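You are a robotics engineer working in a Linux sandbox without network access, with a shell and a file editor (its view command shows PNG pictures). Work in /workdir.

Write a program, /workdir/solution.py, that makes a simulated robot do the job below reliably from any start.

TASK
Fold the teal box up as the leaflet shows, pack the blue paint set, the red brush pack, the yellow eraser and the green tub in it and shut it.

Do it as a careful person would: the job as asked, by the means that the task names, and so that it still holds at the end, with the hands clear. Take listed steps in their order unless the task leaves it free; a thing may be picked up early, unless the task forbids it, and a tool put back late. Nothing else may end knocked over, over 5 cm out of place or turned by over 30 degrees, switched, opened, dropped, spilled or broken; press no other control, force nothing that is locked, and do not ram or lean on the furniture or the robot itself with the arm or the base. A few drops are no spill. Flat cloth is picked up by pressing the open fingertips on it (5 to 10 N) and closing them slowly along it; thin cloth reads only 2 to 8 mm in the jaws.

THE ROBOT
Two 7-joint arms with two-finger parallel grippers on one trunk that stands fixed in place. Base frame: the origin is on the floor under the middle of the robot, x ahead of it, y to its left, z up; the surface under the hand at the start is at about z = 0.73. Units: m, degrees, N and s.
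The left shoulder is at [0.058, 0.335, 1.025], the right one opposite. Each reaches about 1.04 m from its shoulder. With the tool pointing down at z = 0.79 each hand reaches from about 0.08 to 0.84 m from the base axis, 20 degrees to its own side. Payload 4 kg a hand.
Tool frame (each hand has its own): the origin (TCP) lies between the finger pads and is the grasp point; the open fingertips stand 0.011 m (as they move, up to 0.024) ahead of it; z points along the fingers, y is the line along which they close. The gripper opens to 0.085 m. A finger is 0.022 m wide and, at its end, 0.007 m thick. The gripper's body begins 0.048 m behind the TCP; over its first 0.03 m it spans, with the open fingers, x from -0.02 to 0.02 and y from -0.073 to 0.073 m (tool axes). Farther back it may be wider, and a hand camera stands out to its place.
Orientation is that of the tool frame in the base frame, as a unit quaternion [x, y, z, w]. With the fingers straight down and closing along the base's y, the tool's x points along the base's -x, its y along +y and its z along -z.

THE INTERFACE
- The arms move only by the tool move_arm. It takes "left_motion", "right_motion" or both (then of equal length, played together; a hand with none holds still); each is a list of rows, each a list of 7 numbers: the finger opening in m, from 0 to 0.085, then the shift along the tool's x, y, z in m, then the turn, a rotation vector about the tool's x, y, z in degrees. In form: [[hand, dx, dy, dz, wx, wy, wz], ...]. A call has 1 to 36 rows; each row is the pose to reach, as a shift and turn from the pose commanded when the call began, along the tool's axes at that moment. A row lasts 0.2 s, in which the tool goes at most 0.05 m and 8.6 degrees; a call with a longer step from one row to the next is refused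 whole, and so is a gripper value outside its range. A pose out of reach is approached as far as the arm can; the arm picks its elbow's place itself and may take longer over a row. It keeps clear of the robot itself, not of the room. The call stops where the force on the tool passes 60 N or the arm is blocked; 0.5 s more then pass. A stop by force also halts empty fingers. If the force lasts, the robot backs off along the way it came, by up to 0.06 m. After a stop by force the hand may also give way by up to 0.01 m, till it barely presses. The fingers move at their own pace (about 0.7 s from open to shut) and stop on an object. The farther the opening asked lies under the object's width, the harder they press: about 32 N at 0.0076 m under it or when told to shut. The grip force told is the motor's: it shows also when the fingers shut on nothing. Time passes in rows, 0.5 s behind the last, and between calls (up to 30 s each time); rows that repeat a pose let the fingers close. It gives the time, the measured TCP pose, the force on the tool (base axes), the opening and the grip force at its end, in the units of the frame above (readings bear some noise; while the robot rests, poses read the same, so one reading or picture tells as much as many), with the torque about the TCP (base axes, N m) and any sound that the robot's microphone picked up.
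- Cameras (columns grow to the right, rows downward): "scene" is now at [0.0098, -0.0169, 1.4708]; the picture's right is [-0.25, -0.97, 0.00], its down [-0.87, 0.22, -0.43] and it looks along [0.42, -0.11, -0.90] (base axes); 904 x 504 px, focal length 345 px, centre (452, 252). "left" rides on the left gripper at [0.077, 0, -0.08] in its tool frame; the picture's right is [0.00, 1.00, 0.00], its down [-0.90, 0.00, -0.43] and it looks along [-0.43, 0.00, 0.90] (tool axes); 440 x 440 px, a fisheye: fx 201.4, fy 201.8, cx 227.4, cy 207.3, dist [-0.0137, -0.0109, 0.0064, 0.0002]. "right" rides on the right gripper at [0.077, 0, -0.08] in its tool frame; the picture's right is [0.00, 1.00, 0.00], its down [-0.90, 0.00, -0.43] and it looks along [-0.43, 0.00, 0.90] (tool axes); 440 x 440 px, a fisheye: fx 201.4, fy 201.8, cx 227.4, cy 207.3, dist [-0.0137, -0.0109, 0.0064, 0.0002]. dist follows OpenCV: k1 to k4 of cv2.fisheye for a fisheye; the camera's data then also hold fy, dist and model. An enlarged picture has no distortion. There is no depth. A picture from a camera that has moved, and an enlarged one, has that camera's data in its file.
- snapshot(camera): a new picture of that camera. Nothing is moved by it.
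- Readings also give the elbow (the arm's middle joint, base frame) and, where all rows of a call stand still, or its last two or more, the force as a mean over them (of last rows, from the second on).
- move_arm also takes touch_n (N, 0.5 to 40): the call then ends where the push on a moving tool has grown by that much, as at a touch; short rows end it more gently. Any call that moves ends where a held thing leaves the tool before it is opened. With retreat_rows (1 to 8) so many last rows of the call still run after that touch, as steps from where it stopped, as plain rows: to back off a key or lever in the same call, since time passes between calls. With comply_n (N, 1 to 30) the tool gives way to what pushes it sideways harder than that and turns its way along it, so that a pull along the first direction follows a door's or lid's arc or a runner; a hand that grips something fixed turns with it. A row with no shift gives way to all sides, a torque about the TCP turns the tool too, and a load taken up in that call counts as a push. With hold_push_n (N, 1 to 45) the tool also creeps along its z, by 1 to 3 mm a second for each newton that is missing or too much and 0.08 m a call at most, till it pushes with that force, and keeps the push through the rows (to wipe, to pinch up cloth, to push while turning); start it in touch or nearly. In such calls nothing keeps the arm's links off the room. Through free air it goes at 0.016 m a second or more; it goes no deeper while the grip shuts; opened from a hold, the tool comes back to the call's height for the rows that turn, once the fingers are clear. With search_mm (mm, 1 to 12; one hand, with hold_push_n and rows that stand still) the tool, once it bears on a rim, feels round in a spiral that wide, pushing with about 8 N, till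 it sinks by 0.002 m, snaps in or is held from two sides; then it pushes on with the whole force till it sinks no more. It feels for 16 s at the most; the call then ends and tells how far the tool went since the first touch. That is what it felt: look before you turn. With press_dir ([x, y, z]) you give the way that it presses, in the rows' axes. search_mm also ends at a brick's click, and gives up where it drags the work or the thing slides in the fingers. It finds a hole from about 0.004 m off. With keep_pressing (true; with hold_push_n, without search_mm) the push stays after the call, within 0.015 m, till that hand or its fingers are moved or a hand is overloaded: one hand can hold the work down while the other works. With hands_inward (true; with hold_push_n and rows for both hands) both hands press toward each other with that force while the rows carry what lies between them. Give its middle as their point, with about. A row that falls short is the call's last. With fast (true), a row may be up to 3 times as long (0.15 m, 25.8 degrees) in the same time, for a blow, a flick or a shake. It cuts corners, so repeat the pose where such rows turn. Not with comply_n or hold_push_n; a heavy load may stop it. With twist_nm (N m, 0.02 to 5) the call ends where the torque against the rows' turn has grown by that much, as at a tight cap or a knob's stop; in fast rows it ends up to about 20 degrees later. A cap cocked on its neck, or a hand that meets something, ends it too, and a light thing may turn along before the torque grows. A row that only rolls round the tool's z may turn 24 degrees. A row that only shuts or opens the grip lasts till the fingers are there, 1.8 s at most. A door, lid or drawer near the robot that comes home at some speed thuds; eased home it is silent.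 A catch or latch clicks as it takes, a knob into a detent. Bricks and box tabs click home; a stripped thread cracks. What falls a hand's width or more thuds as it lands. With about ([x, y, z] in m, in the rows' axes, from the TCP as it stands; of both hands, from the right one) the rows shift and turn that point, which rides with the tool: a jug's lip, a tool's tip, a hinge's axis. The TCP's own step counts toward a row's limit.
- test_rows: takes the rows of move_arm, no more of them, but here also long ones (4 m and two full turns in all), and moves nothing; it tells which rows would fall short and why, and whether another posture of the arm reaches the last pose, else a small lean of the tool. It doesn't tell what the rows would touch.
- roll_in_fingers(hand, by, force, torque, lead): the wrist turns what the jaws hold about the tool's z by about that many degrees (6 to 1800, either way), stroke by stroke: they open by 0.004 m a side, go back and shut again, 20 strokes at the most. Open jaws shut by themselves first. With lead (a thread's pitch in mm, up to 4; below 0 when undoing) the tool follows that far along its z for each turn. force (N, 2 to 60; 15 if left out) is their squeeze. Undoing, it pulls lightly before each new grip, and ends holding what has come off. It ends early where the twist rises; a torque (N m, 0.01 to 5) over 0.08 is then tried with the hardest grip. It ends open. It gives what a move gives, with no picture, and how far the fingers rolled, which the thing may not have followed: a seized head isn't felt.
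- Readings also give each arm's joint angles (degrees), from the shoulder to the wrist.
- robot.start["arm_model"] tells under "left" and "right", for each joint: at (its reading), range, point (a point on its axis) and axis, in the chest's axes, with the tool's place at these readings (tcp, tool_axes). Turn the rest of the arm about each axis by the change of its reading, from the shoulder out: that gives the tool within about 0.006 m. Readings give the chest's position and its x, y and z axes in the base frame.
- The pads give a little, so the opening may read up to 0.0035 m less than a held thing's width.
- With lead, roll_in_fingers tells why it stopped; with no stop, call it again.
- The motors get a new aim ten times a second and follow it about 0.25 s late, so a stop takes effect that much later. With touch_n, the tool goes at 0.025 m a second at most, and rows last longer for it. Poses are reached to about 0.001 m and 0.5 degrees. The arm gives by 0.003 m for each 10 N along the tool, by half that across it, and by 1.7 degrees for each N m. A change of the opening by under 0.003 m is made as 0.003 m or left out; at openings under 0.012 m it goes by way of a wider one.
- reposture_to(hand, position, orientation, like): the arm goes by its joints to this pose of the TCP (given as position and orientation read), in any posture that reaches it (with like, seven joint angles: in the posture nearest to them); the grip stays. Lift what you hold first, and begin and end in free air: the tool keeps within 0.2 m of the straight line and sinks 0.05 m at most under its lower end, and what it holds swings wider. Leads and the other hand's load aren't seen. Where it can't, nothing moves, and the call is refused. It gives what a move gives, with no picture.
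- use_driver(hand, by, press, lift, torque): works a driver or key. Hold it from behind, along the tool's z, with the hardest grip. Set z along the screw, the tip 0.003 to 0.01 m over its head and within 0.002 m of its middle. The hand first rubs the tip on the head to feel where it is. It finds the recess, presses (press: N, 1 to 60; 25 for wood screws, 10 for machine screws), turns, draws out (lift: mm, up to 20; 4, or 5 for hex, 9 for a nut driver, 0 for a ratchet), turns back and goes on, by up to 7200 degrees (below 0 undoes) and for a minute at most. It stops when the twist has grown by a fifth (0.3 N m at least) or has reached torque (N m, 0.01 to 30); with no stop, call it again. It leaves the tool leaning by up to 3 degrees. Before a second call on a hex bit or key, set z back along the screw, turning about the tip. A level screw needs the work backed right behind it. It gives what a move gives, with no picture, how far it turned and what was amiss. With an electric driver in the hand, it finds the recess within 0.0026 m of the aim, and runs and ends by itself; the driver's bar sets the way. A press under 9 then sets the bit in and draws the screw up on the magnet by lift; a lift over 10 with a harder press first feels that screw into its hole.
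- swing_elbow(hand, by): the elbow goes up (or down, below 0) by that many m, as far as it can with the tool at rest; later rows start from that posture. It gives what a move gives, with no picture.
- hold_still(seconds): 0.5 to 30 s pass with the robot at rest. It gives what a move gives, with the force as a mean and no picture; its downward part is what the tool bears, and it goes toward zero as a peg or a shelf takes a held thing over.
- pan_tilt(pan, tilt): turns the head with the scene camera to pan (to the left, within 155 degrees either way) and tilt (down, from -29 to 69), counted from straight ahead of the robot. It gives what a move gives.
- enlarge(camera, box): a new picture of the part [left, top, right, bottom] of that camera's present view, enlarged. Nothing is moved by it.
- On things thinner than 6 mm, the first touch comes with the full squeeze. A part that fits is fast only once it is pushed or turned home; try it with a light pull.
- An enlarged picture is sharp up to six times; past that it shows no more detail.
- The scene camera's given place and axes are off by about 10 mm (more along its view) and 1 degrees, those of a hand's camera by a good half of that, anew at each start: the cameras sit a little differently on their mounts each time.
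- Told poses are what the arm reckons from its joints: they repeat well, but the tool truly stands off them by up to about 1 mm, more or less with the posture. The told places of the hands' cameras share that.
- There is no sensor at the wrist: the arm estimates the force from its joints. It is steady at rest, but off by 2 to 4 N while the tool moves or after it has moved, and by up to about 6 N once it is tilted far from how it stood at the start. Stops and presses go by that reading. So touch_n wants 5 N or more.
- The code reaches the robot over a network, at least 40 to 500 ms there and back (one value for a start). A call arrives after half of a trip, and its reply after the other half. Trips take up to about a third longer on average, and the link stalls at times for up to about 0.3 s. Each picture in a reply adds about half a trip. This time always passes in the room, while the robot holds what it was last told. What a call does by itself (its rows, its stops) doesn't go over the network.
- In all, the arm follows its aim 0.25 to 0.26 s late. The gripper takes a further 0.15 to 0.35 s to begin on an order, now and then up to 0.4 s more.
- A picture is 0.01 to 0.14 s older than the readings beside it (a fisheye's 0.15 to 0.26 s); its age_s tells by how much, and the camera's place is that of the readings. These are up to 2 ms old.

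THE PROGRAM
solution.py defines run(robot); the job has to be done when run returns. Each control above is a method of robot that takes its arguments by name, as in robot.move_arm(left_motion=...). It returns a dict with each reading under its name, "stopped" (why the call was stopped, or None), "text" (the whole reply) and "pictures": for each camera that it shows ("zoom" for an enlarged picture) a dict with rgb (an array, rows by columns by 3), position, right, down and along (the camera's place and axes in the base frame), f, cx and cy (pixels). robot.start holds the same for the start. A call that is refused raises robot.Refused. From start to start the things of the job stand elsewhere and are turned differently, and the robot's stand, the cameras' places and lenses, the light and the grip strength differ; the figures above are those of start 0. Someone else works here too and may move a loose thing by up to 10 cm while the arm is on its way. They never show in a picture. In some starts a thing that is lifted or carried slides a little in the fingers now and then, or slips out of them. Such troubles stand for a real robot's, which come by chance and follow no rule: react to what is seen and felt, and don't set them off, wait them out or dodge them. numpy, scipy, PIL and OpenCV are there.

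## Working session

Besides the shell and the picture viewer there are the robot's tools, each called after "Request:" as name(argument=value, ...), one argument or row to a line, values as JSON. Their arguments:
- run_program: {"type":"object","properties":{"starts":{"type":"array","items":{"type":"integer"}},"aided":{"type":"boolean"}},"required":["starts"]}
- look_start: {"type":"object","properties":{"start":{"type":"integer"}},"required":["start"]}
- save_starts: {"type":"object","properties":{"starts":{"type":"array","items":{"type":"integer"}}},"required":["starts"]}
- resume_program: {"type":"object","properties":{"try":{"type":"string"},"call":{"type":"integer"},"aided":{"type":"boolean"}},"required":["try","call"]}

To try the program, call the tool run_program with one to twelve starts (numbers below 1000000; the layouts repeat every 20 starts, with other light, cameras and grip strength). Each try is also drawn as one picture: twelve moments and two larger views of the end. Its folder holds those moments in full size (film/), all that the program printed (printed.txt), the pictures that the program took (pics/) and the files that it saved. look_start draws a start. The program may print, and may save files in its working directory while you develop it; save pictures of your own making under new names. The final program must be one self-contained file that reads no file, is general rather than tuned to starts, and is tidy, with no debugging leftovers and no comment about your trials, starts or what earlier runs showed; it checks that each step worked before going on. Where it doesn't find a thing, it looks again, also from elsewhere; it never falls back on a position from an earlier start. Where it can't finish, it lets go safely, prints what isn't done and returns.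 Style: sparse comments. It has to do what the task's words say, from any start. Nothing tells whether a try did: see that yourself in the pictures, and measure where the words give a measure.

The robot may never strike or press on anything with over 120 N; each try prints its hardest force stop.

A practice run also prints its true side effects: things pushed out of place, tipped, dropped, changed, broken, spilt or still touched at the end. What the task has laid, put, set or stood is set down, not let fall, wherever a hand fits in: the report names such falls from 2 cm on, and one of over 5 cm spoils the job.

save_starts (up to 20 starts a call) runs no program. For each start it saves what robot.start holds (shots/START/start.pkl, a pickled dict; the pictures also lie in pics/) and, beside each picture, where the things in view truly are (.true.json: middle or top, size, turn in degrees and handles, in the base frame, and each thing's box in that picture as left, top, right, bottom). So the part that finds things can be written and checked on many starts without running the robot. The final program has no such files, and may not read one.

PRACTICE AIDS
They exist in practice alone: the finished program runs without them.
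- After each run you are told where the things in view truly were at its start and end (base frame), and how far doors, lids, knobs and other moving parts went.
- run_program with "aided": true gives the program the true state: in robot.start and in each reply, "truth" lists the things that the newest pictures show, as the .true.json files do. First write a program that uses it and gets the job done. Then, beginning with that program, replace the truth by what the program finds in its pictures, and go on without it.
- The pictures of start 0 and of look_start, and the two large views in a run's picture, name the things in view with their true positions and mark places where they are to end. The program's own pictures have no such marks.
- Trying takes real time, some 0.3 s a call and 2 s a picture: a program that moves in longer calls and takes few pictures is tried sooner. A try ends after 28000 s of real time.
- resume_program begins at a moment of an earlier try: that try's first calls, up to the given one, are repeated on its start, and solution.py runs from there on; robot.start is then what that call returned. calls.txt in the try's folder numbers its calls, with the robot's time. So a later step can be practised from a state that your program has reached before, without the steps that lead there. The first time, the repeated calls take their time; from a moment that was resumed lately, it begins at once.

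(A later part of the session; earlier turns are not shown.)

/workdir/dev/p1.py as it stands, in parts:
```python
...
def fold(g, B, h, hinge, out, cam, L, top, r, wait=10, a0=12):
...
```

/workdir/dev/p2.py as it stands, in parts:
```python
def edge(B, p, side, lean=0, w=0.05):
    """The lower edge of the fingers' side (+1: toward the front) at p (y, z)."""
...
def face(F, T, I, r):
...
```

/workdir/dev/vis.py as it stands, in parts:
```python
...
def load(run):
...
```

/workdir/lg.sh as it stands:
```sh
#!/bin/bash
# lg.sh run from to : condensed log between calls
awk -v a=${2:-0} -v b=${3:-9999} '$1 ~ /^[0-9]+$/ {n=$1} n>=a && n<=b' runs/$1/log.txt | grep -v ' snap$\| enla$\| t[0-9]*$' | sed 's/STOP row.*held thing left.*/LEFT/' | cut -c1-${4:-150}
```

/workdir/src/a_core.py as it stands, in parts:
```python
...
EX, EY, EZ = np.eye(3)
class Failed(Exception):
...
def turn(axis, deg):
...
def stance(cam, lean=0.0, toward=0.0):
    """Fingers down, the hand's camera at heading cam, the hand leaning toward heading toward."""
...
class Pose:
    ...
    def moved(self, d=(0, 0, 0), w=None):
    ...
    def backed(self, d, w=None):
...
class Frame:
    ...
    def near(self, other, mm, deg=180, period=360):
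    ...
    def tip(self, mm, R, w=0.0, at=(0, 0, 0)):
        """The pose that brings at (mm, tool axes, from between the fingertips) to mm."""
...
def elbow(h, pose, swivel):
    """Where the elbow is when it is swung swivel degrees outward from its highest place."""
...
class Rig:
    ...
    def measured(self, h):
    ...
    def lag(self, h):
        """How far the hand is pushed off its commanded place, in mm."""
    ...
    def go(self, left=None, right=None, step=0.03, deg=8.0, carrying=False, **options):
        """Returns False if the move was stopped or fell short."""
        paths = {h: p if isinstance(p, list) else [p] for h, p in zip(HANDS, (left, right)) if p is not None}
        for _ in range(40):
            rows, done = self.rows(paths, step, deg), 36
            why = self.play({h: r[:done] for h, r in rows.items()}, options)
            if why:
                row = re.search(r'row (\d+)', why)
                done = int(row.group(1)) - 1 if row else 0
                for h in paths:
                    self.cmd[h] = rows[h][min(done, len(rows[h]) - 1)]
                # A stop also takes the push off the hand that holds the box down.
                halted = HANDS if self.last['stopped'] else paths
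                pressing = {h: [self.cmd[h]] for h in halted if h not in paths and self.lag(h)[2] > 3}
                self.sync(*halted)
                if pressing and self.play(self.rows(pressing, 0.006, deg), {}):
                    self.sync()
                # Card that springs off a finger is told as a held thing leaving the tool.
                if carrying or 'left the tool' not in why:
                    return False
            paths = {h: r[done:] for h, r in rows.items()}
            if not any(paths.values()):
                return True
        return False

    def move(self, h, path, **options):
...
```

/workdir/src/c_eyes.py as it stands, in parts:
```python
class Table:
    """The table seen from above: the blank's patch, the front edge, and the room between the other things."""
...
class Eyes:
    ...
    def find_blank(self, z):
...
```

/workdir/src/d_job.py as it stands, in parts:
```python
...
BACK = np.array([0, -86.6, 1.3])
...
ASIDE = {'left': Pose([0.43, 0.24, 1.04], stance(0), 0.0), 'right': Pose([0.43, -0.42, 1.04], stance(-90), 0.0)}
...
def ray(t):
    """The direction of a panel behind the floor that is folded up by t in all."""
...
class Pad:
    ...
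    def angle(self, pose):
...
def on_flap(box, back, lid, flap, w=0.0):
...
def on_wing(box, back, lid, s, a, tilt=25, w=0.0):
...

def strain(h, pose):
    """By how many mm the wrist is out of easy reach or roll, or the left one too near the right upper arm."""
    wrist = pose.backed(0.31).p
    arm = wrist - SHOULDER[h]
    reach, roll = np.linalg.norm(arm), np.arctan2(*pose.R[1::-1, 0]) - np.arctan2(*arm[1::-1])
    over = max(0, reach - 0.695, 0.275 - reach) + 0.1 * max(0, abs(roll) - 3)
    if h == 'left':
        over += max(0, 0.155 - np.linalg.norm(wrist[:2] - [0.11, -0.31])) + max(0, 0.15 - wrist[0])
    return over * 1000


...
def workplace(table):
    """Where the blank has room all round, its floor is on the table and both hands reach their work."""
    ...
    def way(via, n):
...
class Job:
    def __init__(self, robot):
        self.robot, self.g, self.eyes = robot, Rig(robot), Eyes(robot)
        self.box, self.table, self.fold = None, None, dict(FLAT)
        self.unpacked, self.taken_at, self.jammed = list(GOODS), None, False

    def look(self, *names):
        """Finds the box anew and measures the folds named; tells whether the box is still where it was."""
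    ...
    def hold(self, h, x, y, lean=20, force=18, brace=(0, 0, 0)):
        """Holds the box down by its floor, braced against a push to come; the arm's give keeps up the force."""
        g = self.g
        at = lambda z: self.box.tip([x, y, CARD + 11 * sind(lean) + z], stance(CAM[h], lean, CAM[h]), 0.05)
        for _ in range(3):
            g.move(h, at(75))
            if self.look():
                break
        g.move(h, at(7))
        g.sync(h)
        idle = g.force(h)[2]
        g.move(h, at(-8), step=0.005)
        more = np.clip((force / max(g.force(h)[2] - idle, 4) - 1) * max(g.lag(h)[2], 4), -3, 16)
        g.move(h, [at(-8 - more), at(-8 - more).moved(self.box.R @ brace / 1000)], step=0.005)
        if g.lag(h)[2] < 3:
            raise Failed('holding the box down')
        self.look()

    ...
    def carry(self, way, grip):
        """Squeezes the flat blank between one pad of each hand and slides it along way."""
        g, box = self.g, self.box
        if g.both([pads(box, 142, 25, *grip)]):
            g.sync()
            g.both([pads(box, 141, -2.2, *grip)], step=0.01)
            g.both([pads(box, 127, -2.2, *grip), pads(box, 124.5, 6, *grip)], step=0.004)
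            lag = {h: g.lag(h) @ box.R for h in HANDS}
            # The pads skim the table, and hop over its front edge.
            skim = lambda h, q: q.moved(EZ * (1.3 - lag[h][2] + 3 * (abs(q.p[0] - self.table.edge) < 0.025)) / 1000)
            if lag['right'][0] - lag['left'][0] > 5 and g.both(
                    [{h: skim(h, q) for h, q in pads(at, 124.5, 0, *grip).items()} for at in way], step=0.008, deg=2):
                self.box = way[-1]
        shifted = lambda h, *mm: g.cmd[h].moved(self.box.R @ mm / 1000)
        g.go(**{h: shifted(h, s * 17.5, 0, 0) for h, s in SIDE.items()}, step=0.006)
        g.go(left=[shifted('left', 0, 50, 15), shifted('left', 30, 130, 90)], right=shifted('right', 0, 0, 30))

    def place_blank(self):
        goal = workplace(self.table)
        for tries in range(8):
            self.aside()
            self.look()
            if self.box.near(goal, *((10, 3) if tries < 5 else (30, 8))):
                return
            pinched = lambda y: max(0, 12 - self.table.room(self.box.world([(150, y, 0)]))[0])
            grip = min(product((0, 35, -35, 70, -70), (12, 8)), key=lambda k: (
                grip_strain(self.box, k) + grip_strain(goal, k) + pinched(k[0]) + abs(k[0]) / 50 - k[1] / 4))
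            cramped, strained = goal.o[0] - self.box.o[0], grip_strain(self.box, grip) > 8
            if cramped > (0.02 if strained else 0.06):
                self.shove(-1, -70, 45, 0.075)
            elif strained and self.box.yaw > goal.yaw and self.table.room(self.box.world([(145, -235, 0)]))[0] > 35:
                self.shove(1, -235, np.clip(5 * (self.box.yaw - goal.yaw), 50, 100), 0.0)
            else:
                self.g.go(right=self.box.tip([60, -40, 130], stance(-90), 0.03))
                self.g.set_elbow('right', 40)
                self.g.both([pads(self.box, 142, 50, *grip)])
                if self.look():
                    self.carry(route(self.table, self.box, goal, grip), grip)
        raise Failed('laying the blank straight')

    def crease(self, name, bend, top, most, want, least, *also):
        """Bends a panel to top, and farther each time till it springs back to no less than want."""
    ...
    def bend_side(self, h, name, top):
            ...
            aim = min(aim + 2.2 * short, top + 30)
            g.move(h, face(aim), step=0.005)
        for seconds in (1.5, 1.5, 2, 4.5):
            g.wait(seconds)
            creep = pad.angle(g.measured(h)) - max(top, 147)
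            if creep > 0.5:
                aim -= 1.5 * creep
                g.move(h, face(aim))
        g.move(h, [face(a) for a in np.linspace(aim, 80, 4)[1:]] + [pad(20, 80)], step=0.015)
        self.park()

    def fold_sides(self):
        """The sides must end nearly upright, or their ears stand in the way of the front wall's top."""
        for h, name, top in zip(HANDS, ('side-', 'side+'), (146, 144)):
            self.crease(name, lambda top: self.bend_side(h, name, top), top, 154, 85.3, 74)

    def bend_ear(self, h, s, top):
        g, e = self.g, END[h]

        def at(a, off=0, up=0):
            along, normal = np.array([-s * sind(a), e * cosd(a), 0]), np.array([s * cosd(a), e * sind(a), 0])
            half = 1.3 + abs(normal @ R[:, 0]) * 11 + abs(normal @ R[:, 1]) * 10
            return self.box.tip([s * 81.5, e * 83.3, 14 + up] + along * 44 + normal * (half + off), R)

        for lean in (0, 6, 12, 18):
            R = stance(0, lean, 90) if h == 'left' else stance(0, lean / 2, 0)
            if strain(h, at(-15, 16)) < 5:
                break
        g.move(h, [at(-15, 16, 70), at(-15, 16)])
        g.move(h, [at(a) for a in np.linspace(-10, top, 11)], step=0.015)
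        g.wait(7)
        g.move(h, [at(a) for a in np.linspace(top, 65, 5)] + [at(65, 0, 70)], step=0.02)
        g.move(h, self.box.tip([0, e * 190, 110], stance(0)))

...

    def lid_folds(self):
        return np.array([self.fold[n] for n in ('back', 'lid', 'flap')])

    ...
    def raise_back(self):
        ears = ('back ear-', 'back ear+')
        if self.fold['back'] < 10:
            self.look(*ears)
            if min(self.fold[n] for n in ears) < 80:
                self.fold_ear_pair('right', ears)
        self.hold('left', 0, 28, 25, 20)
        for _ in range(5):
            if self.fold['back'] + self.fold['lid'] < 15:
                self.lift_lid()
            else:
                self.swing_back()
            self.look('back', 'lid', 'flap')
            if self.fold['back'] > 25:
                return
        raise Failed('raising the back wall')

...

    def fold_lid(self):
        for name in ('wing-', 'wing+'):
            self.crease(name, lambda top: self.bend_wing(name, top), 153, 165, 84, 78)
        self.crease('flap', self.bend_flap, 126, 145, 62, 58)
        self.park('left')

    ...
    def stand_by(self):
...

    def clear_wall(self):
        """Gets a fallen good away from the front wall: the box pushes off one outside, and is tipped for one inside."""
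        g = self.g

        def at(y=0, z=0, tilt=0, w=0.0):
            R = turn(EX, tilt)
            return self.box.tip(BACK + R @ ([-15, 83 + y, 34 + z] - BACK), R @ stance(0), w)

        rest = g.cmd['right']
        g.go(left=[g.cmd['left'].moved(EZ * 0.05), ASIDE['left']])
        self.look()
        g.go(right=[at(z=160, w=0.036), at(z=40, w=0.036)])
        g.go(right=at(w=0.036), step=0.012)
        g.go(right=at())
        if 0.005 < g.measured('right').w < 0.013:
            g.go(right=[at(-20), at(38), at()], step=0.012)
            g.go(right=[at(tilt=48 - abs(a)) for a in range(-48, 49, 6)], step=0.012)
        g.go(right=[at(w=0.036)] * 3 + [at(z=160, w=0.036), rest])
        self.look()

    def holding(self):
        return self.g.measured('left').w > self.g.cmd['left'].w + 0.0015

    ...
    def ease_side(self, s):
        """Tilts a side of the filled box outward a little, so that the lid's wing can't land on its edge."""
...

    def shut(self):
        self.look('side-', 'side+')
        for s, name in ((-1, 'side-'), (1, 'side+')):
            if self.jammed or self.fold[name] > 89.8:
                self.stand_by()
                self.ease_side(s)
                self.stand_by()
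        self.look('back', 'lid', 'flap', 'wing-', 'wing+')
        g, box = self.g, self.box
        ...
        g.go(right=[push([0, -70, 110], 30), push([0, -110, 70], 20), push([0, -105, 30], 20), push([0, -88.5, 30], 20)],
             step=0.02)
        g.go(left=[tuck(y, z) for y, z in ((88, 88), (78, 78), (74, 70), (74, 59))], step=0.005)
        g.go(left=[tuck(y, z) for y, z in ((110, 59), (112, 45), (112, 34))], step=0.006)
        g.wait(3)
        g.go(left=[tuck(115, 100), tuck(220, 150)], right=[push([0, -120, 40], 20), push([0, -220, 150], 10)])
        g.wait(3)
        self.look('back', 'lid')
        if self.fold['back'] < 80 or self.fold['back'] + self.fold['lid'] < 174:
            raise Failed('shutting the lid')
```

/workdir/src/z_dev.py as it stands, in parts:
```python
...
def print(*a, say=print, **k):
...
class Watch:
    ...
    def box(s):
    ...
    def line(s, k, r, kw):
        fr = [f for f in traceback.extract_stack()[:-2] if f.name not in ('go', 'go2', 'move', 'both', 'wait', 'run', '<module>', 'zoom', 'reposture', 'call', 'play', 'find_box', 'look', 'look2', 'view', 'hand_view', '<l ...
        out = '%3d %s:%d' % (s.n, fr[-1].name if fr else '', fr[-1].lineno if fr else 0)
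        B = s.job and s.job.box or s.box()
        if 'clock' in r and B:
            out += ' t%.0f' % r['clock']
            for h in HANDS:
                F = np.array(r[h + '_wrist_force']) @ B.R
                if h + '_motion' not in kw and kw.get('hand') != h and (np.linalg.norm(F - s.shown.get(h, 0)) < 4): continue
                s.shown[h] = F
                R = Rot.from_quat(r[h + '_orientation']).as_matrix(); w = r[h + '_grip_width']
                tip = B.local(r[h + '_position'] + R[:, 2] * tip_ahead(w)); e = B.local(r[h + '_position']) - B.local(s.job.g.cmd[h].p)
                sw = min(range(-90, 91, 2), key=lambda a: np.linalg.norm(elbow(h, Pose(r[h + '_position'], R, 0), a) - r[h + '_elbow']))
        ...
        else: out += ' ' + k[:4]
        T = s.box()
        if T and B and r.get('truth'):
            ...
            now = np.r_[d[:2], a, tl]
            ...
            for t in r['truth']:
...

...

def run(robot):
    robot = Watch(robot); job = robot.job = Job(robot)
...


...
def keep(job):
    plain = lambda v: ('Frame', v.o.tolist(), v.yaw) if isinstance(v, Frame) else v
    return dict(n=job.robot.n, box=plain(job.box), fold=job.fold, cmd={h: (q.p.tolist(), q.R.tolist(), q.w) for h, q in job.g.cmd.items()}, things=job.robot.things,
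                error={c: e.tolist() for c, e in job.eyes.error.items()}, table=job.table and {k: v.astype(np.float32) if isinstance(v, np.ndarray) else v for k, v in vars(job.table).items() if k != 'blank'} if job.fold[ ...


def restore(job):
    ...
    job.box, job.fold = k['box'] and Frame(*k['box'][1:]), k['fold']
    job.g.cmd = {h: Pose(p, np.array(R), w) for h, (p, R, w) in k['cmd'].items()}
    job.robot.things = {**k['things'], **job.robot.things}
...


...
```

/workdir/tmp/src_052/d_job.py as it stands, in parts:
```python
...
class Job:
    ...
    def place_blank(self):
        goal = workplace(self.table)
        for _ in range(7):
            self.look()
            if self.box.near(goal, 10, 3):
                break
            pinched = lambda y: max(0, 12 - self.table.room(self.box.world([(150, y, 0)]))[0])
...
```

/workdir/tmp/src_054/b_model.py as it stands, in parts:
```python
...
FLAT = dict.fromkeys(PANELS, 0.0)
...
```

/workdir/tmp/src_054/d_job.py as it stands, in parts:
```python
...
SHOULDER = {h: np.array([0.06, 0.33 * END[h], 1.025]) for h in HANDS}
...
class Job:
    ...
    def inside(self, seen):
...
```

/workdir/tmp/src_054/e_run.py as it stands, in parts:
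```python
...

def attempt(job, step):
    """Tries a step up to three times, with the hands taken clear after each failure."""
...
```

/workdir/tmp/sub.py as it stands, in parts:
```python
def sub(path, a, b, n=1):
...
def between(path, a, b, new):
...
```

```bash
cd /workdir; grep -a 'STOP' runs/064_start47/log.txt | grep -av 'held thing' | cut -c1-250; tail -30 runs/064_start47/log.txt | cut -c1-200; cat runs/064_start47/printed.txt | tail; cat tmp/t6.py | head -40
```

```text
  7 feel_table:791 t35 R30(9,27,2.1) e(-1,-1,32) w0.0 g19 STOP row 13 right: force on tool changed by as mu
135 bend_ear:955 t282 L22(2,28,8.5) e(2,-0,10) w50.1 R32(-121,-121,41.2) e(0,-3,28) w10.0 EB- -29 S- 80 STOP row 15 right: force on tool passed its limit
137 bend_ear:956 t284 L22(3,28,8.4) e(3,-0,10) w49.7 R32(-117,-124,37.7) e(-66,-75,24) w0.0 g23 box(3,1 y0 t0) EB- -18 S- 76 STOP row 4 right: force on tool passed its limit 
    SHORT {'right': [-23.0, 73.0, -38.0, 11.0, 6.0, 117.0, 22.0]} right hand would fall short: row 1 (row 1: joint 6 at its end (1 is at the shoulder); short by 0.077 m and 20.0 degrees; no clear post
365 bend_wing:1125 t705 R44(113,-243,207.0) e(-8,20,-27) w85.2
366 bend_wing:1125 test
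    SHORT {'right': [-23.0, 73.0, -38.0, 11.0, 6.0, 117.0, 22.0]} right hand would fall short: row 1 (row 1: joint 6 at its end (1 is at the shoulder); short by 0.035 m and 21.0 degrees; no clear post
367 bend_wing:1126 t707 R36(-0,-276,243.5) F(1,1,-5) w85.2
368 bend_wing:1127 enla
    saw B 37/36 L 14/16 W+ 1/0
369 crease:878 enla
    saw W+ 1/0
370 bend_wing:1119 t710 R42(116,-250,213.4) e(-5,-49,70) w85.2
371 bend_wing:1119 test
    SHORT {'right': [-23.0, 73.0, -37.0, 10.0, 4.0, 117.0, 22.0]} right hand would fall short: row 1 (row 1: joint 6 at its end (1 is at the shoulder); short by 0.081 m and 22.0 degrees; no clear post
372 pinch:1070 t712 R44(115,-239,199.8) e(-5,-46,67) w0.0 g23
373 pinch:1070 test
    SHORT {'right': [-23.0, 74.0, -37.0, 9.0, 4.0, 118.0, 22.0]} right hand would fall short: row 1 (row 1: joint 6 at its end (1 is at the shoulder); short by 0.078 m and 21.0 degrees; no clear postu
374 bend_wing:1125 t713 R42(115,-245,207.5) e(-6,19,-26) w84.8
375 bend_wing:1125 test
    SHORT {'right': [-23.0, 73.0, -37.0, 10.0, 4.0, 117.0, 22.0]} right hand would fall short: row 1 (row 1: joint 6 at its end (1 is at the shoulder); short by 0.033 m and 21.0 degrees; no clear post
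376 bend_wing:1126 t715 R34(-0,-275,243.3) w84.8
377 bend_wing:1127 enla
    saw B 37/36 L 14/16 W+ 1/0
378 crease:878 enla
    saw W+ 1/0
PRINT Trouble: folding the wing
379 let_go:785 t718 L10(29,435,336.6) w12.0
380 let_go:785 t720 R36(-0,-305,283.9) w84.8
381 aside:772 t722 L12(30,435,286.0) w0.0 g23
382 aside:772 t725 R6(-117,-210,286.8) w0.0 g19
383 set_elbow:212 t728 R18(-117,-210,286.4) F(-1,-2,-5) w0.0 g19
PRINT GAVE UP fold_lid
Trouble: folding the wing
Trouble: folding the wing
Trouble: folding the wing
GAVE UP fold_lid
exec(open('/workdir/dev/vis.py').read()); exec(open('/workdir/src/d_job.py').read())
class R:
    def snapshot(s,camera): return {'pictures':{camera:st['pictures'][camera]}}
for n in map(int,sys.argv[1:]) if sys.argv[1:] else range(20):
    st=pickle.load(open(f'/workdir/shots/{n}/start.pkl','rb'))
    e=Eyes(R()); b=e.find_blank(0.73); tb=Table(e.scene,0.73); t=time.time(); goal=workplace(tb)
    pinched = lambda y: max(0, 12 - tb.room(b.world([(150, y, 0)]))[0])
    grip = min(product((0, 35, -35, 70, -70), (12, 8)), key=lambda k: (grip_strain(b, k) + grip_strain(goal, k) + pinched(k[0]) + abs(k[0]) / 50 - k[1] / 4))
    way=route(tb,b,goal,grip)
    print(n,'%.1fs'%(time.time()-t),b.o[:2].round(2),round(b.yaw),'->',goal.o[:2].round(2),goal.yaw,'room %.0f'%(tb.room(goal.world(ELBOW_ROOM)).min()),grip,'strain %.0f %.0f way %.0f'%(grip_strain(b,grip),grip_strain(goal,(35,12)),min(tb.room(w.world(RIM)).min() for w in way)),'wingroom %.0f'%tb.room(b.world([(135,-235,0)]))[0], 'st %.0f'%strain('right',b.tip([132,-235,0],stance(0,20,180))))
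```

View /workdir/runs/064_start47/film.png

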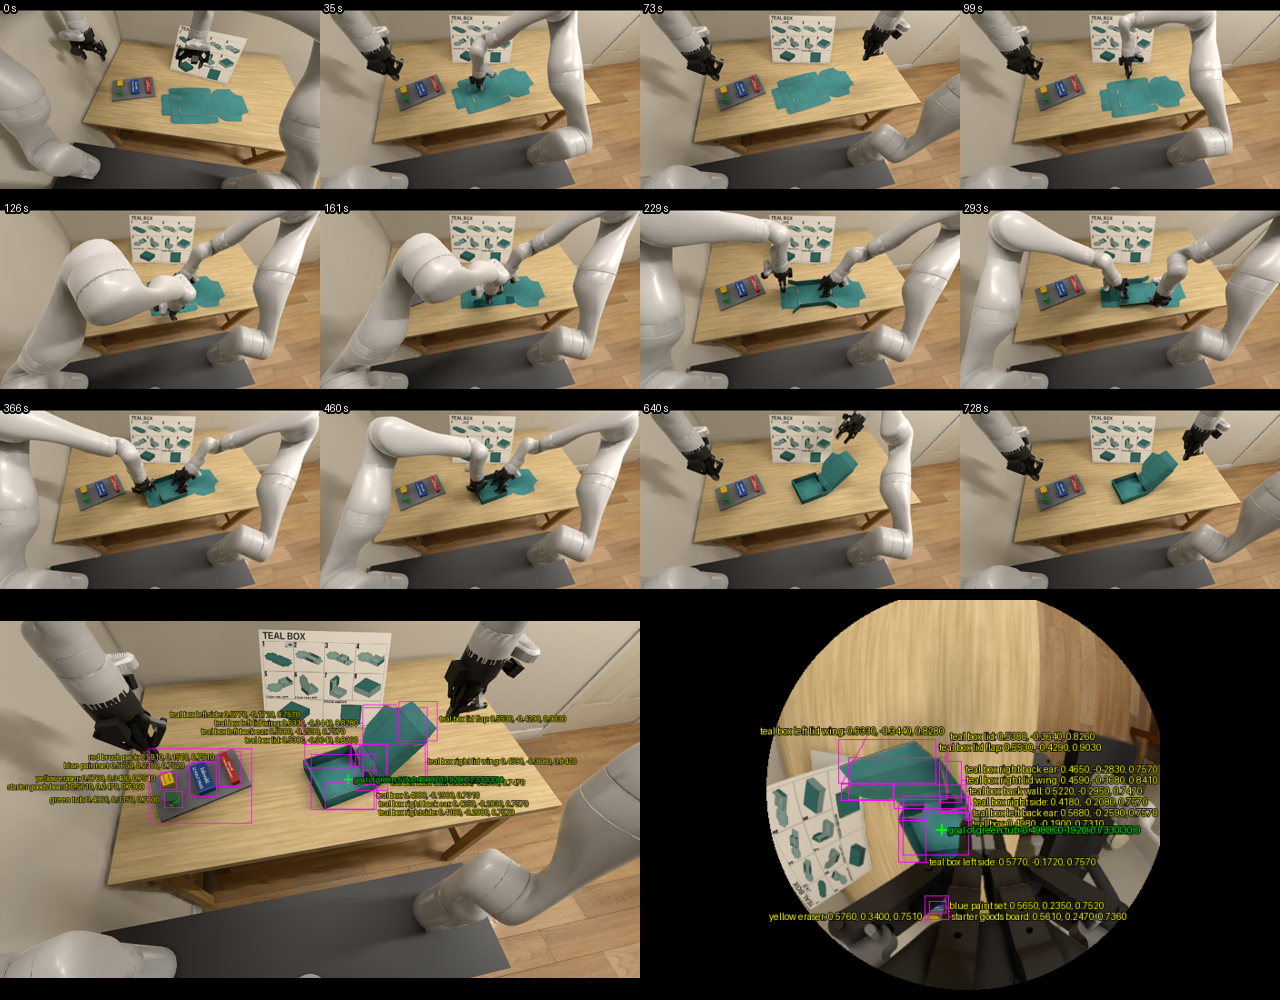

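```bash
cd /workdir; ./lg.sh 064_start47 50 162 170 | grep -av 'park:\|set_elbow'
```

```text
 51 crack:891 t116 L-4(-127,36,27.4) J7=-164 w30.0
 52 crack:893 t118 L-8(-115,33,5.0) e(-4,-2,4) F(-5,2,8) w31.2 g3
 53 crack:894 t123 L-8(-83,35,38.4) w30.0 box(5,1 y-1 t0) S- 5
 54 crack:898 t124 L-10(-127,34,28.4) w30.0
 56 crack:891 t126 L-8(-128,35,28.5) w30.0 box(-1,1 y1 t0)
 57 crack:893 t128 L-8(-116,34,4.9) e(-5,-1,4) F(-8,1,8) w31.2 g4
 58 crack:894 t132 L-8(-87,34,36.0) e(-4,-0,-0) F(-6,1,2) w30.8 g3 R32(28,-14,5.6) e(7,0,11) F(4,0,17) w52.8 g6 box(4,1 y-1 t0) S- 57
 60 crack:898 t137 L-8(-126,35,28.2) w30.0 S- 30
 62 bend_side:911 enla box(-0,1 y-0 t0)
    saw S- 30/30
 63 bend_side:917 t139 L-8(-127,35,33.1) w30.0
 64 bend_side:919 t141 L-10(-113,35,5.4) F(-2,0,5) w30.0 S- 16
 65 bend_side:920 t144 L-8(-88,35,33.7) e(-2,0,-1) w30.8 g3 S- 61
 66 bend_side:922 t147 L-8(-35,35,31.2) e(-4,0,7) F(-7,5,11) w31.2 g4 S- 141 EF- -11 EB- -11
 67 bend_side:928 t148 L-8(-32,35,26.7) e(-4,-0,14) F(-11,9,22) w31.6 g5 S- 149 EF- -34 EB- -34
 68 bend_side:930 t150 L-8(-29,35,20.8) e(-1,-0,8) F(-7,5,13) w30.8 g3 S- 160 EF- -74 EB- -73
 69 bend_side:934 t151 L-10(-31,35,23.7) e(-0,0,3) F(-2,4,5) w30.4 S- 155 EF- -63 EB- -63
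 70 bend_side:930 t153 EF- -62 EB- -62
 71 bend_side:934 t154 L-10(-32,35,26.5) e(-0,-0,2) w30.4 S- 150 EF- -51 EB- -51
 72 bend_side:930 t156 EF- -49 EB- -49
 74 bend_side:935 t164 L-8(-88,35,83.4) w30.0 S- 89 EF- -36 EB- -36
    saw S- 89/89
 79 bend_side:907 t171 R32(128,-35,92.0) w30.0 box(0,1 y0 t0)
 80 hold:757 t173 L18(-20,14,81.2) w50.1
 82 hold:760 t175 L18(-20,14,13.4) w50.1
 83 hold:763 t176 L18(-20,14,7.2) e(0,0,9) F(-0,4,14) w51.2 g3
 84 hold:765 t178 L18(-19,14,6.9) e(-1,-0,19) F(-5,9,30) w53.2 g10
 86 crack:891 t180 R32(127,-35,27.7) w30.0
 87 crack:893 t182 R32(116,-35,3.9) e(5,0,3) F(8,0,2) w31.2 g3
 88 crack:894 t186 R30(93,-37,44.2) e(8,-2,6) F(11,-3,7) w31.6 g5 S+ 53
 90 crack:898 t191 R32(127,-35,28.3) w30.0 S+ 27
    saw S+ 27/27
 93 bend_side:917 t193 R32(127,-35,33.0) w30.0
 94 bend_side:919 t196 R32(112,-35,4.0) w30.0 S+ 18
 95 bend_side:920 t199 R32(88,-36,33.4) e(2,-1,-1) F(5,-1,-3) w30.4 S+ 62
 96 bend_side:922 t202 R30(38,-35,30.1) e(5,-0,5) F(5,-1,9) w30.4 S+ 139 EB+ -7 EF+ -7
 97 bend_side:928 t203 R30(39,-36,24.2) e(10,-1,9) F(9,-1,14) w32.0 g5 S+ 146 EB+ -24 EF+ -24
 98 bend_side:930 t205 R30(36,-36,22.3) e(7,-1,7) F(6,-1,11) w31.2 g2 S+ 152 EB+ -45 EF+ -46
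 99 bend_side:934 t206 R30(34,-36,22.2) e(5,-1,5) F(4,-1,8) w30.8 S+ 153 EB+ -52 EF+ -52
100 bend_side:930 t208 EB+ -56 EF+ -56
101 bend_side:934 t208 R30(33,-36,23.4) e(2,-1,2) w30.0 EB+ -54 EF+ -54
102 bend_side:930 t211 EB+ -52 EF+ -52
103 bend_side:934 t212 R30(34,-36,24.6) e(2,-1,1) w30.4 S+ 150 EB+ -48 EF+ -48
104 bend_side:930 t217 EB+ -45 EF+ -45
105 bend_side:935 t219 R32(88,-35,82.4) w30.0 S+ 90 EB+ -27 EF+ -27
    saw S+ 90/90
== stage 3 fold_ears (after call 108)
109 hold:757 t225 R36(1,-50,82.9) w50.1
111 hold:760 t228 R34(1,-51,14.5) w50.1
112 hold:763 t229 R34(0,-50,7.2) e(0,0,8) F(-2,-2,16) w51.6 g4
113 hold:765 t230 R34(0,-50,7.3) e(0,0,6) F(-1,-2,13) w51.2 g4
115 bend_ear:955 t234 L24(-123,118,13.8) w0.0 g22
116 bend_ear:956 t237 L28(-48,52,13.3) w0.0 g21 box(4,-1 y-1 t0) EF- 157 S- 86
118 bend_ear:958 t248 L26(-48,116,84.0) w0.0 g22 EF- 92
119 bend_ear:959 t249 L28(-1,190,110.2) w0.0 g22
    saw S- 84/84 EF- 91/92
121 bend_ear:955 t252 L32(122,118,13.4) w0.0 g22 box(-0,1 y0 t0)
122 bend_ear:956 t255 L32(46,52,13.8) w0.0 g22 EF+ 150 S+ 87
124 bend_ear:958 t265 L30(48,115,84.4) w0.0 g22 EF+ 88 S+ 86
125 bend_ear:959 t267 L28(-0,190,110.0) w0.0 g21
    saw S+ 86/86 EF+ 87/88
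129 hold:757 t274 L20(1,29,82.5) w49.7
131 hold:760 t275 L22(0,28,14.5) w49.7
132 hold:763 t277 L22(1,28,7.9) e(1,-0,9) F(-1,5,14) w50.8 g4
133 hold:765 t278 L22(1,28,8.0) e(1,-0,9) F(-2,6,15) w51.2 g4
135 bend_ear:955 t282 L22(2,28,8.5) e(2,-0,10) w50.1 R32(-121,-121,41.2) e(0,-3,28) w10.0 EB- -29 S- 80 STOP row 15 right: force on tool passed its limit
136 bend_ear:955 t283 L22(2,28,7.9) e(2,-0,9) F(-1,5,16) w51.2 g4
137 bend_ear:956 t284 L22(3,28,8.4) e(3,-0,10) w49.7 R32(-117,-124,37.7) e(-66,-75,24) w0.0 g23 box(3,1 y0 t0) EB- -18 S- 76 STOP row 4 right: force on tool passed its li
138 bend_ear:956 t285 L22(3,28,8.0) e(3,-0,9) F(1,7,17) w51.2 g4
140 bend_ear:958 t296 L22(7,27,7.9) e(6,-1,9) F(5,4,14) w51.6 g3 R38(-49,-116,85.6) e(-1,-0,2) w0.0 g24 box(37,9 y16 t0) S- 89 EB- -13
141 bend_ear:959 t298 R42(-0,-190,110.6) w0.0 g24
    saw S- 89/89 EB- -13/-13 MOVED to 0.496 -0.191 11
144 bend_ear:955 t300 R40(-123,-117,15.1) w0.0 g23 box(0,0 y1 t0)
145 bend_ear:956 t304 R42(-51,-48,15.4) w0.0 g24 EB- 154 S- 86
147 bend_ear:958 t314 R44(-48,-115,84.9) w0.0 g24 EB- 91
148 bend_ear:959 t315 R48(-1,-190,110.6) w0.0 g23
    saw S- 85/85 EB- 93/91
150 bend_ear:955 t319 R50(123,-118,15.2) w0.0 g23
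151 bend_ear:956 t322 R46(51,-48,14.8) w0.0 g24 EB+ 155
153 bend_ear:958 t332 R48(48,-116,85.4) w0.0 g24 EB+ 91
154 bend_ear:959 t334 R48(0,-191,111.7) e(0,-1,2) w0.0 g24
    saw S+ 86/86 EB+ 92/91
159 straighten_sides:970 t342 L-10(-90,31,40.3) J7=-163 w29.6 R34(90,30,41.2) w30.0 box(1,1 y0 t0)
160 straighten_sides:971 t345 L-10(-91,30,82.9) J7=-162 w29.6 R34(90,30,83.1) w30.0 S- 90 S+ 90
```

```bash
cd /workdir; cat tmp/t20.py; python3 tmp/t20.py 2>&1 | tail -50; python3 -c "
import pickle
st=pickle.load(open('shots/0/start.pkl','rb')); print(st['arm_model']['right']['range'])"
```

```text
import glob,re,sys
for d in sorted(glob.glob('runs/05[459]*')+glob.glob('runs/06*')):
    L=open(d+'/log.txt',errors='ignore').read().split('\n')
    out=[]
    for S in ('S-','S+'):
        seq=[]
        for l in L:
            if l.startswith('== stage 4'): break
            m=re.search(re.escape(S)+r' (-?\d+)(/\d+)?',l)
            if m and int(m.group(1))>70: seq.append(m.group(1)+(m.group(2) or '')) if ('saw' in l or int(m.group(1))>100) else 0
        out.append(' '.join(seq))
    print(d[5:].replace('_start','/'),' | '.join(out), 'sweeps',sum('roll_front' in l and 'L' in l and '(0,18' in l.replace('(-0,18','(0,18').replace('(1,18','(0,18').replace('(-1,18','(0,18') for l in L))
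054/10 136 141 144 85/85 82/82 83/83 86/86 | 137 142 145 86/86 82/82 82/82 87/87 sweeps 1
054/12  |  sweeps 0
054/4 137 142 145 86/86 83/83 83/83 87/87 | 137 142 145 86/86 84/84 83/83 87/87 sweeps 1
054/7 138 144 147 87/87 83/84 84/84 88/88 | 135 138 141 83/83 81/81 81/81 84/84 sweeps 3
055/0 139 145 152 90/90 85/85 87/87 90/91 | 137 142 146 87/86 84/84 84/83 88/87 sweeps 2
055/12 137 143 146 87/87 84/84 84/84 87/88 | 136 141 145 86/86 83/83 83/83 87/87 sweeps 1
055/16 137 143 147 87/87 85/84 84/84 88/88 | 137 143 147 87/87 84/84 85/85 88/88 sweeps 1
055/17 136 143 147 87/87 82/82 84/85 87/88 | 136 140 144 86/86 82/81 82/82 87/86 sweeps 1
055/2 137 143 146 87/87 83/83 85/84 87/88 | 136 140 143 85/85 80/80 82/82 86/85 sweeps 2
059/23 138 144 147 87/87 85/85 85/84 88/88 | 136 141 144 86/86 82/82 83/83 87/86 sweeps 3
059/25 138 143 147 87/87 84/84 85/85 88/88 | 137 143 147 87/87 85/84 85/84 88/88 sweeps 2
059/26 138 144 150 88/89 85/85 85/85 89/89 | 136 141 144 85/85 81/80 83/83 86/86 sweeps 2
059/28 137 143 146 87/87 83/83 84/84 87/87 | 136 142 146 87/86 84/84 83/83 88/87 sweeps 1
059/29 137 143 147 87/87 84/84 84/84 88/88 | 136 142 145 86/86 82/82 84/84 87/87 sweeps 3
059/31 137 142 145 86/86 83/83 83/83 87/87 | 136 142 146 87/86 83/83 85/84 88/87 sweeps 2
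060/33 137 143 146 87/87 83/83 84/84 87/88 | 137 142 146 87/86 83/83 83/83 88/87 sweeps 2
060/35 138 144 148 88/88 85/85 85/84 88/88 | 137 143 147 87/87 84/84 85/84 88/88 sweeps 2
060/38 139 145 151 89/89 86/86 86/86 90/90 | 136 141 145 86/86 83/82 82/82 87/86 sweeps 2
060/39 138 144 147 87/87 84/84 84/84 88/88 | 136 141 144 86/86 83/83 82/81 87/86 sweeps 1
060/43 138 144 150 88/88 85/85 85/85 89/89 | 137 143 147 87/87 84/84 85/85 88/88 sweeps 1
060/51 139 145 153 90/91 87/87 86/86 91/92 | 136 142 146 87/86 83/82 84/83 88/87 sweeps 1
061/51 92/91 | 89/89 sweeps 0
062/30 138 144 147 145 86/86 82/83 83/83 86/87 | 137 141 143 86/86 83/82 84/84 87/87 sweeps 1
062/32 137 143 146 144 85/86 83/83 83/83 86/86 | 136 141 144 87/86 83/83 83/83 88/87 sweeps 1
062/34 139 145 149 147 87/87 84/84 84/84 88/88 | 136 141 143 86/86 83/82 83/82 87/86 sweeps 1
062/40 139 145 149 146 86/87 82/83 84/84 87/88 | 136 141 143 86/86 84/83 84/83 87/86 sweeps 1
062/41 138 143 146 86/86 83/83 | 137 142 145 87/87 87/87 87/87 87/87 87/87 87/87 87/87 87/87 87/87 87/87 87/87 87/87 87/87 sweeps 0
062/45 138 143 146 144 86/86 82/82 83/84 86/86 | 136 142 145 146 87/87 84/83 84/84 88/88 sweeps 1
062/47 134 138 140 83/83 80/80 81/81 84/84 | 136 141 143 86/86 82/82 82/82 87/86 sweeps 12
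062/71 138 144 147 145 86/86 83/83 83/83 86/87 | 135 141 144 145 86/86 83/83 83/83 87/87 sweeps 2
063/47  |  sweeps 4
064/32 142 151 160 156 151 90/90 86/86 87/86 90/91 | 139 146 152 151 89/89 85/85 84/83 90/90 sweeps 1
064/36 141 150 159 154 150 89/89 86/86 86/86 90/90 | 139 149 158 152 150 89/88 85/84 85/85 89/89 sweeps 2
064/41 142 150 159 155 151 89/89 86/86 85/85 90/90 | 139 147 157 154 151 89/89 85/85 85/85 90/89 sweeps 1
064/44 141 149 159 152 150 87/87 84/84 85/85 88/88 | 140 146 156 154 150 88/88 85/85 85/85 89/89 sweeps 1
064/46 142 150 159 154 149 88/88 85/85 85/85 89/89 | 139 146 156 154 151 88/88 83/83 85/85 89/89 sweeps 1
064/47 141 149 160 155 150 89/89 84/84 89/89 85/85 90/90 | 139 146 152 153 150 90/90 86/86 86/86 91/90 sweeps 2
[[-175.0, 175.0], [-126.0, 126.0], [-175.0, 175.0], [2.0, 145.0], [-175.0, 175.0], [-117.0, 117.0], [-175.0, 175.0]]
```

```bash
cd /workdir; cat tmp/sub.py; cat > tmp/t23.py <<'E'
exec(open('/workdir/dev/vis.py').read()); exec(open('/workdir/src/d_job.py').read())
class R:
    def snapshot(s,camera): return {'pictures':{camera:st['pictures'][camera]}}
def j6(h,q,sw):
    w=q.backed(0.31).p; f=w-elbow(h,q,sw); return np.degrees(np.arccos(f@q.R[:,2]/np.linalg.norm(f))), np.linalg.norm(w-SHOULDER[h])
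def rep(b):
    return ' '.join('%.0f/%.3f'%j6('right',q,38) for q in (on_flap(b,0,20,0).backed(0.05),on_wing(b,43,14,1,0),on_wing(b,39,10,1,0,3).moved(b.R@ray(49)*0.085),on_wing(b,39,12,-1,0)))
print('bad',rep(Frame([0.496,-0.191,0.73],11)))
for n in range(20):
    st=pickle.load(open(f'/workdir/shots/{n}/start.pkl','rb'))
    e=Eyes(R()); b=e.find_blank(0.73); tb=Table(e.scene,0.73); goal=workplace(tb)
    print(n,goal.o[:2].round(2),goal.yaw,'edge %.2f'%tb.edge,rep(goal),'|',rep(Frame(goal.o+[0.01,0,0],goal.yaw+3)))
E
python3 tmp/t23.py
```

```text
def sub(path, a, b, n=1):
    path = {'A': 'a_core', 'B': 'b_model', 'V': 'c_view', 'E': 'c_eyes', 'J': 'd_job', 'R': 'e_run', 'Z': 'z_dev'}[path]; path = '/workdir/src/%s.py' % path
    s = open(path).read(); assert s.count(a) >= 1, (path, a); assert n == 0 or s.count(a) == n, (path, a, s.count(a)); open(path, 'w').write(s.replace(a, b))
def between(path, a, b, new):
    path = {'A': 'a_core', 'B': 'b_model', 'V': 'c_view', 'E': 'c_eyes', 'J': 'd_job', 'R': 'e_run', 'Z': 'z_dev'}[path]; path = '/workdir/src/%s.py' % path
    s = open(path).read(); i = s.index(a); j = s.index(b, i) if b else len(s); open(path, 'w').write(s[:i] + new + s[j:])
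bad 135/0.772 132/0.776 124/0.743 42/0.399
0 [ 0.45 -0.19] 0 edge 0.34 106/0.668 107/0.687 90/0.645 31/0.297 | 113/0.695 114/0.709 96/0.670 34/0.323
1 [ 0.45 -0.19] 0 edge 0.22 106/0.668 107/0.687 90/0.645 31/0.297 | 113/0.695 114/0.709 96/0.670 34/0.323
2 [ 0.45 -0.19] 0 edge 0.29 106/0.668 107/0.687 90/0.645 31/0.297 | 113/0.695 114/0.709 96/0.670 34/0.323
3 [ 0.45 -0.19] 0 edge 0.27 106/0.668 107/0.687 90/0.645 31/0.297 | 113/0.695 114/0.709 96/0.670 34/0.323
4 [ 0.4  -0.16] 6 edge 0.19 105/0.654 102/0.657 88/0.621 34/0.289 | 111/0.680 107/0.679 92/0.645 36/0.313
5 [ 0.42 -0.19] 0 edge 0.23 104/0.651 102/0.659 87/0.620 33/0.284 | 109/0.676 107/0.681 92/0.645 35/0.308
6 [ 0.45 -0.21] 0 edge 0.23 109/0.680 109/0.691 92/0.653 33/0.310 | 117/0.706 116/0.714 98/0.677 36/0.335
7 [ 0.45 -0.19] 0 edge 0.27 106/0.668 107/0.687 90/0.645 31/0.297 | 113/0.695 114/0.709 96/0.670 34/0.323
8 [ 0.45 -0.19] 0 edge 0.22 106/0.668 107/0.687 90/0.645 31/0.297 | 113/0.695 114/0.709 96/0.670 34/0.323
9 [ 0.45 -0.19] 0 edge 0.28 106/0.668 107/0.687 90/0.645 31/0.297 | 113/0.695 114/0.709 96/0.670 34/0.323
10 [ 0.49 -0.19] -6 edge 0.38 99/0.648 108/0.696 87/0.642 22/0.273 | 105/0.676 116/0.720 93/0.669 25/0.301
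11 [ 0.5  -0.19] -6 edge 0.38 99/0.653 110/0.705 88/0.650 21/0.278 | 106/0.682 121/0.729 94/0.677 25/0.307
12 [ 0.45 -0.19] 0 edge 0.27 106/0.668 107/0.687 90/0.645 31/0.297 | 113/0.695 114/0.709 96/0.670 34/0.323
13 [ 0.43 -0.19] 0 edge 0.21 104/0.656 103/0.668 88/0.629 32/0.288 | 110/0.682 109/0.690 93/0.653 34/0.313
14 [ 0.46 -0.18] 0 edge 0.34 104/0.662 108/0.692 89/0.645 28/0.289 | 110/0.690 115/0.715 95/0.671 31/0.316
15 [ 0.45 -0.19] 0 edge 0.27 106/0.668 107/0.687 90/0.645 31/0.297 | 113/0.695 114/0.709 96/0.670 34/0.323
16 [ 0.44 -0.19] 0 edge 0.18 105/0.662 105/0.677 89/0.637 31/0.292 | 111/0.689 111/0.700 94/0.661 34/0.318
17 [ 0.45 -0.19] 0 edge 0.30 106/0.668 107/0.687 90/0.645 31/0.297 | 113/0.695 114/0.709 96/0.670 34/0.323
18 [ 0.45 -0.19] 0 edge 0.33 106/0.668 107/0.687 90/0.645 31/0.297 | 113/0.695 114/0.709 96/0.670 34/0.323
19 [ 0.45 -0.19] 0 edge 0.34 106/0.668 107/0.687 90/0.645 31/0.297 | 113/0.695 114/0.709 96/0.670 34/0.323
```

```bash
cd /workdir; cat > tmp/ed1.py <<'E'
exec(open('tmp/sub.py').read())
between('J', "        for _ in range(3):\n            short = top - pad.angle", "        g.move(h, [face(a) for a in np.linspace(aim, 80, 4)",
"""        for _ in range(7):
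            aim = min(aim + np.clip(top - pad.angle(g.measured(h)), -10, 4), top + 30)
            g.move(h, [face(aim)] * 6)
""")
sub('J', "(146, 144)):\n            self.crease(name, lambda top: self.bend_side(h, name, top), top, 154, 85.3, 74)",
         "(145, 146)):\n            self.crease(name, lambda top: self.bend_side(h, name, top), top, 153, 85.7, 74)")
sub('J', "if strain(h, at(-15, 16)) < 5:", "if strain(h, at(-35, 14)) < 5:")
sub('J', "[at(-15, 16, 70), at(-15, 16)]", "[at(-35, 14, 70), at(-35, 14)]")
sub('J', "np.linspace(-10, top, 11)", "np.linspace(-25, top, 12)")
sub('J', "self.crease('flap', self.bend_flap, 126, 145, 62, 58)", "self.crease('flap', self.bend_flap, 112, 135, 54, 50)")
sub('J', "def strain(h, pose):", '''def on_wall(box, y=0, tilt=0):
    """The grip on the front wall, with the box slid by y or tipped over its back edge."""
    R = turn(EX, tilt)
    return box.tip(BACK + R @ ([-15, 83 + y, 34] - BACK), R @ stance(0))


def strain(h, pose):''')
between('J', "    def clear_wall(self):", "    def holding(self):", '''    def clear_wall(self):
        """Gets a fallen good away from the front wall: the box pushes off one outside, and is tipped for one inside."""
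        self.g.go(left=[self.g.cmd['left'].moved(EZ * 0.05), ASIDE['left']])
        self.look()
        self.lead('right', [on_wall(self.box, y) for y in (-20, 38)]
                  + [on_wall(self.box, 0, 48 - abs(a)) for a in range(-48, 49, 6)])

''')
sub('J', "    def lid_folds(self):", '''    def lead(self, h, way):
        """Takes the box by its front wall and leads it along way."""
        g, rest, q = self.g, self.g.cmd[h], on_wall(self.box).moved(w=0.036)
        g.move(h, [q.moved(EZ * 0.16), q.moved(EZ * 0.04)])
        g.move(h, q, step=0.012)
        g.move(h, q.moved(w=0.0))
        if 0.005 < g.measured(h).w < 0.013:
            g.move(h, way, step=0.012, deg=6)
        q = g.cmd[h].moved(w=0.036)
        g.move(h, [q] * 3 + [q.moved(EZ * 0.16), rest])
        self.look()

    def recentre(self, mm, deg):
        self.look()
        if not self.box.near(self.workplace, mm, deg):
            self.lead('left', on_wall(self.workplace))

    def steady(self):
        """Holds the box down at its workplace, the only place where the right hand reaches all round the lid."""
        if self.g.lag('left')[2] < 3:
            self.recentre(12, 4)
            self.hold('left', 0, 28, 25, 20)

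    def lid_folds(self):''')
sub('J', "        self.hold('left', 0, 28, 25, 20)\n        for _ in range(5):", "        self.steady()\n        for _ in range(5):")
sub('J', "    def fold_lid(self):\n", "    def fold_lid(self):\n        self.steady()\n")
sub('J', "goal = workplace(self.table)", "goal = self.workplace = workplace(self.table)")
sub('J', "self.box, self.table, self.fold = None, None, dict(FLAT)", "self.box, self.table, self.workplace, self.fold = None, None, None, dict(FLAT)")
between('J', "    def shut(self):", "        g, box = self.g, self.box\n        push", '''    def make_way(self):
        self.recentre(30, 10)
        self.look('side-', 'side+')
        for s, name in ((-1, 'side-'), (1, 'side+')):
            if self.jammed or self.fold[name] > 90.3:
                self.stand_by()
                self.ease_side(s)
                self.stand_by()

    def shut(self):
        self.look('back', 'lid', 'flap', 'wing-', 'wing+')
        if self.fold['back'] + self.fold['lid'] < 120:
            self.make_way()
''')
sub('J', "self.fold['lid'] < 174:", "self.fold['lid'] < 177:")
sub('A', '''        """Returns False if the move was stopped or fell short."""''', '''        """Returns False if the move ended at a touch or fell short."""''')
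sub('A', "                # Card that springs", "                if 'passed its limit' in why:\n                    raise Failed('a hand ran into something')\n                # Card that springs")
between('R', "def attempt(", "def run(", '''def succeeds(job, step):
    try:
        step(job)
        return True
    except (Failed, job.robot.Refused) as trouble:
        print('Trouble:', trouble)
        return False


def attempt(job, step):
    """Tries a step up to four times, with the hands taken clear after each failure."""
    for _ in range(4):
        if succeeds(job, step):
            return True
        succeeds(job, Job.let_go)
    return False


''')
sub('Z', "box=plain(job.box), fold=job.fold,", "box=plain(job.box), goal=plain(job.workplace), fold=job.fold,")
sub('Z', "    job.g.cmd = {h: Pose(p,", "    job.workplace = Frame(*k['goal'][1:]) if k.get('goal') else Frame([0.45, -0.19, job.box.o[2]], 0)\n    job.g.cmd = {h: Pose(p,")
sub('Z', "'attempt', 'play2')", "'attempt', 'succeeds', 'play2')")
E
python3 tmp/ed1.py && python3 src/mk.py eyes && python3 dev/dry.py 1 4 2>&1 | tail -20; grep -a 'STOP' runs/0[56]*/log.txt | sed 's/.*STOP //; s/row [0-9]*//' | sort | uniq -c | sort -rn | head -20
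python3 src/mk.py eyes 064_start32 6
```

```text
1566 lines
dry 1 265 calls, 747 s
call 109 hands 12 mm attempt:1393>succeeds:1383>fold_ears:976>fold_ear_pair:963>crease:885><lambda>:963>bend_ear:955>go2:1546>play2:1533>play:143
dry 4 266 calls, 753 s
    137  left: held thing left tool; commanded 
    121  right: held thing left tool; commanded
     39  right: force on tool changed by as mu
     22  left: arm was blocked arm near other a
     16  left: arm was blocked arm near other 
     15  left: force on tool changed by as much
     11  left: held thing left tool; commanded
     10  left: arm was blocked upper arm on som
     10  left: arm was blocked upper arm on so
      4  right: force on tool passed its limit 
      4  left: arm was blocked; commanded pose 
      2  left: arm was blocked upper arm on som !! hardest press  67 N
      2  left: arm was blocked forearm on some
      1 stopped left: arm was blocked forearm on som !! hardest press  58 N
      1  right: held thing left tool; commande
      1  right: force on tool passed its limit
      1  left: arm was blocked; commanded pose
      1  left: arm was blocked upper arm on som !! hardest press  71 N
      1  left: arm was blocked upper arm on so !! hardest press  84 N
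      1  left: arm was blocked upper arm on so !! hardest press  65 N
resume 064_start32 call 231
1568 lines
```

```bash
cd /workdir; grep -ac 'arm was blocked' runs/0[56]*/log.txt | grep -v ':0'; python3 - <<'E'
exec(open('tmp/sub.py').read())
sub('A', "if 'passed its limit' in why:\n                    raise Failed('a hand ran into something')", "if 'passed its limit' in why or 'blocked' in why:\n                    raise Failed('an arm ran into something')")
E
python3 src/mk.py eyes 064_start32 6
```

```text
runs/053_start4/log.txt:6
runs/054_start12/log.txt:42
runs/059_start23/log.txt:21
runs/059_start31/log.txt:5
resume 064_start32 call 231
1568 lines
```

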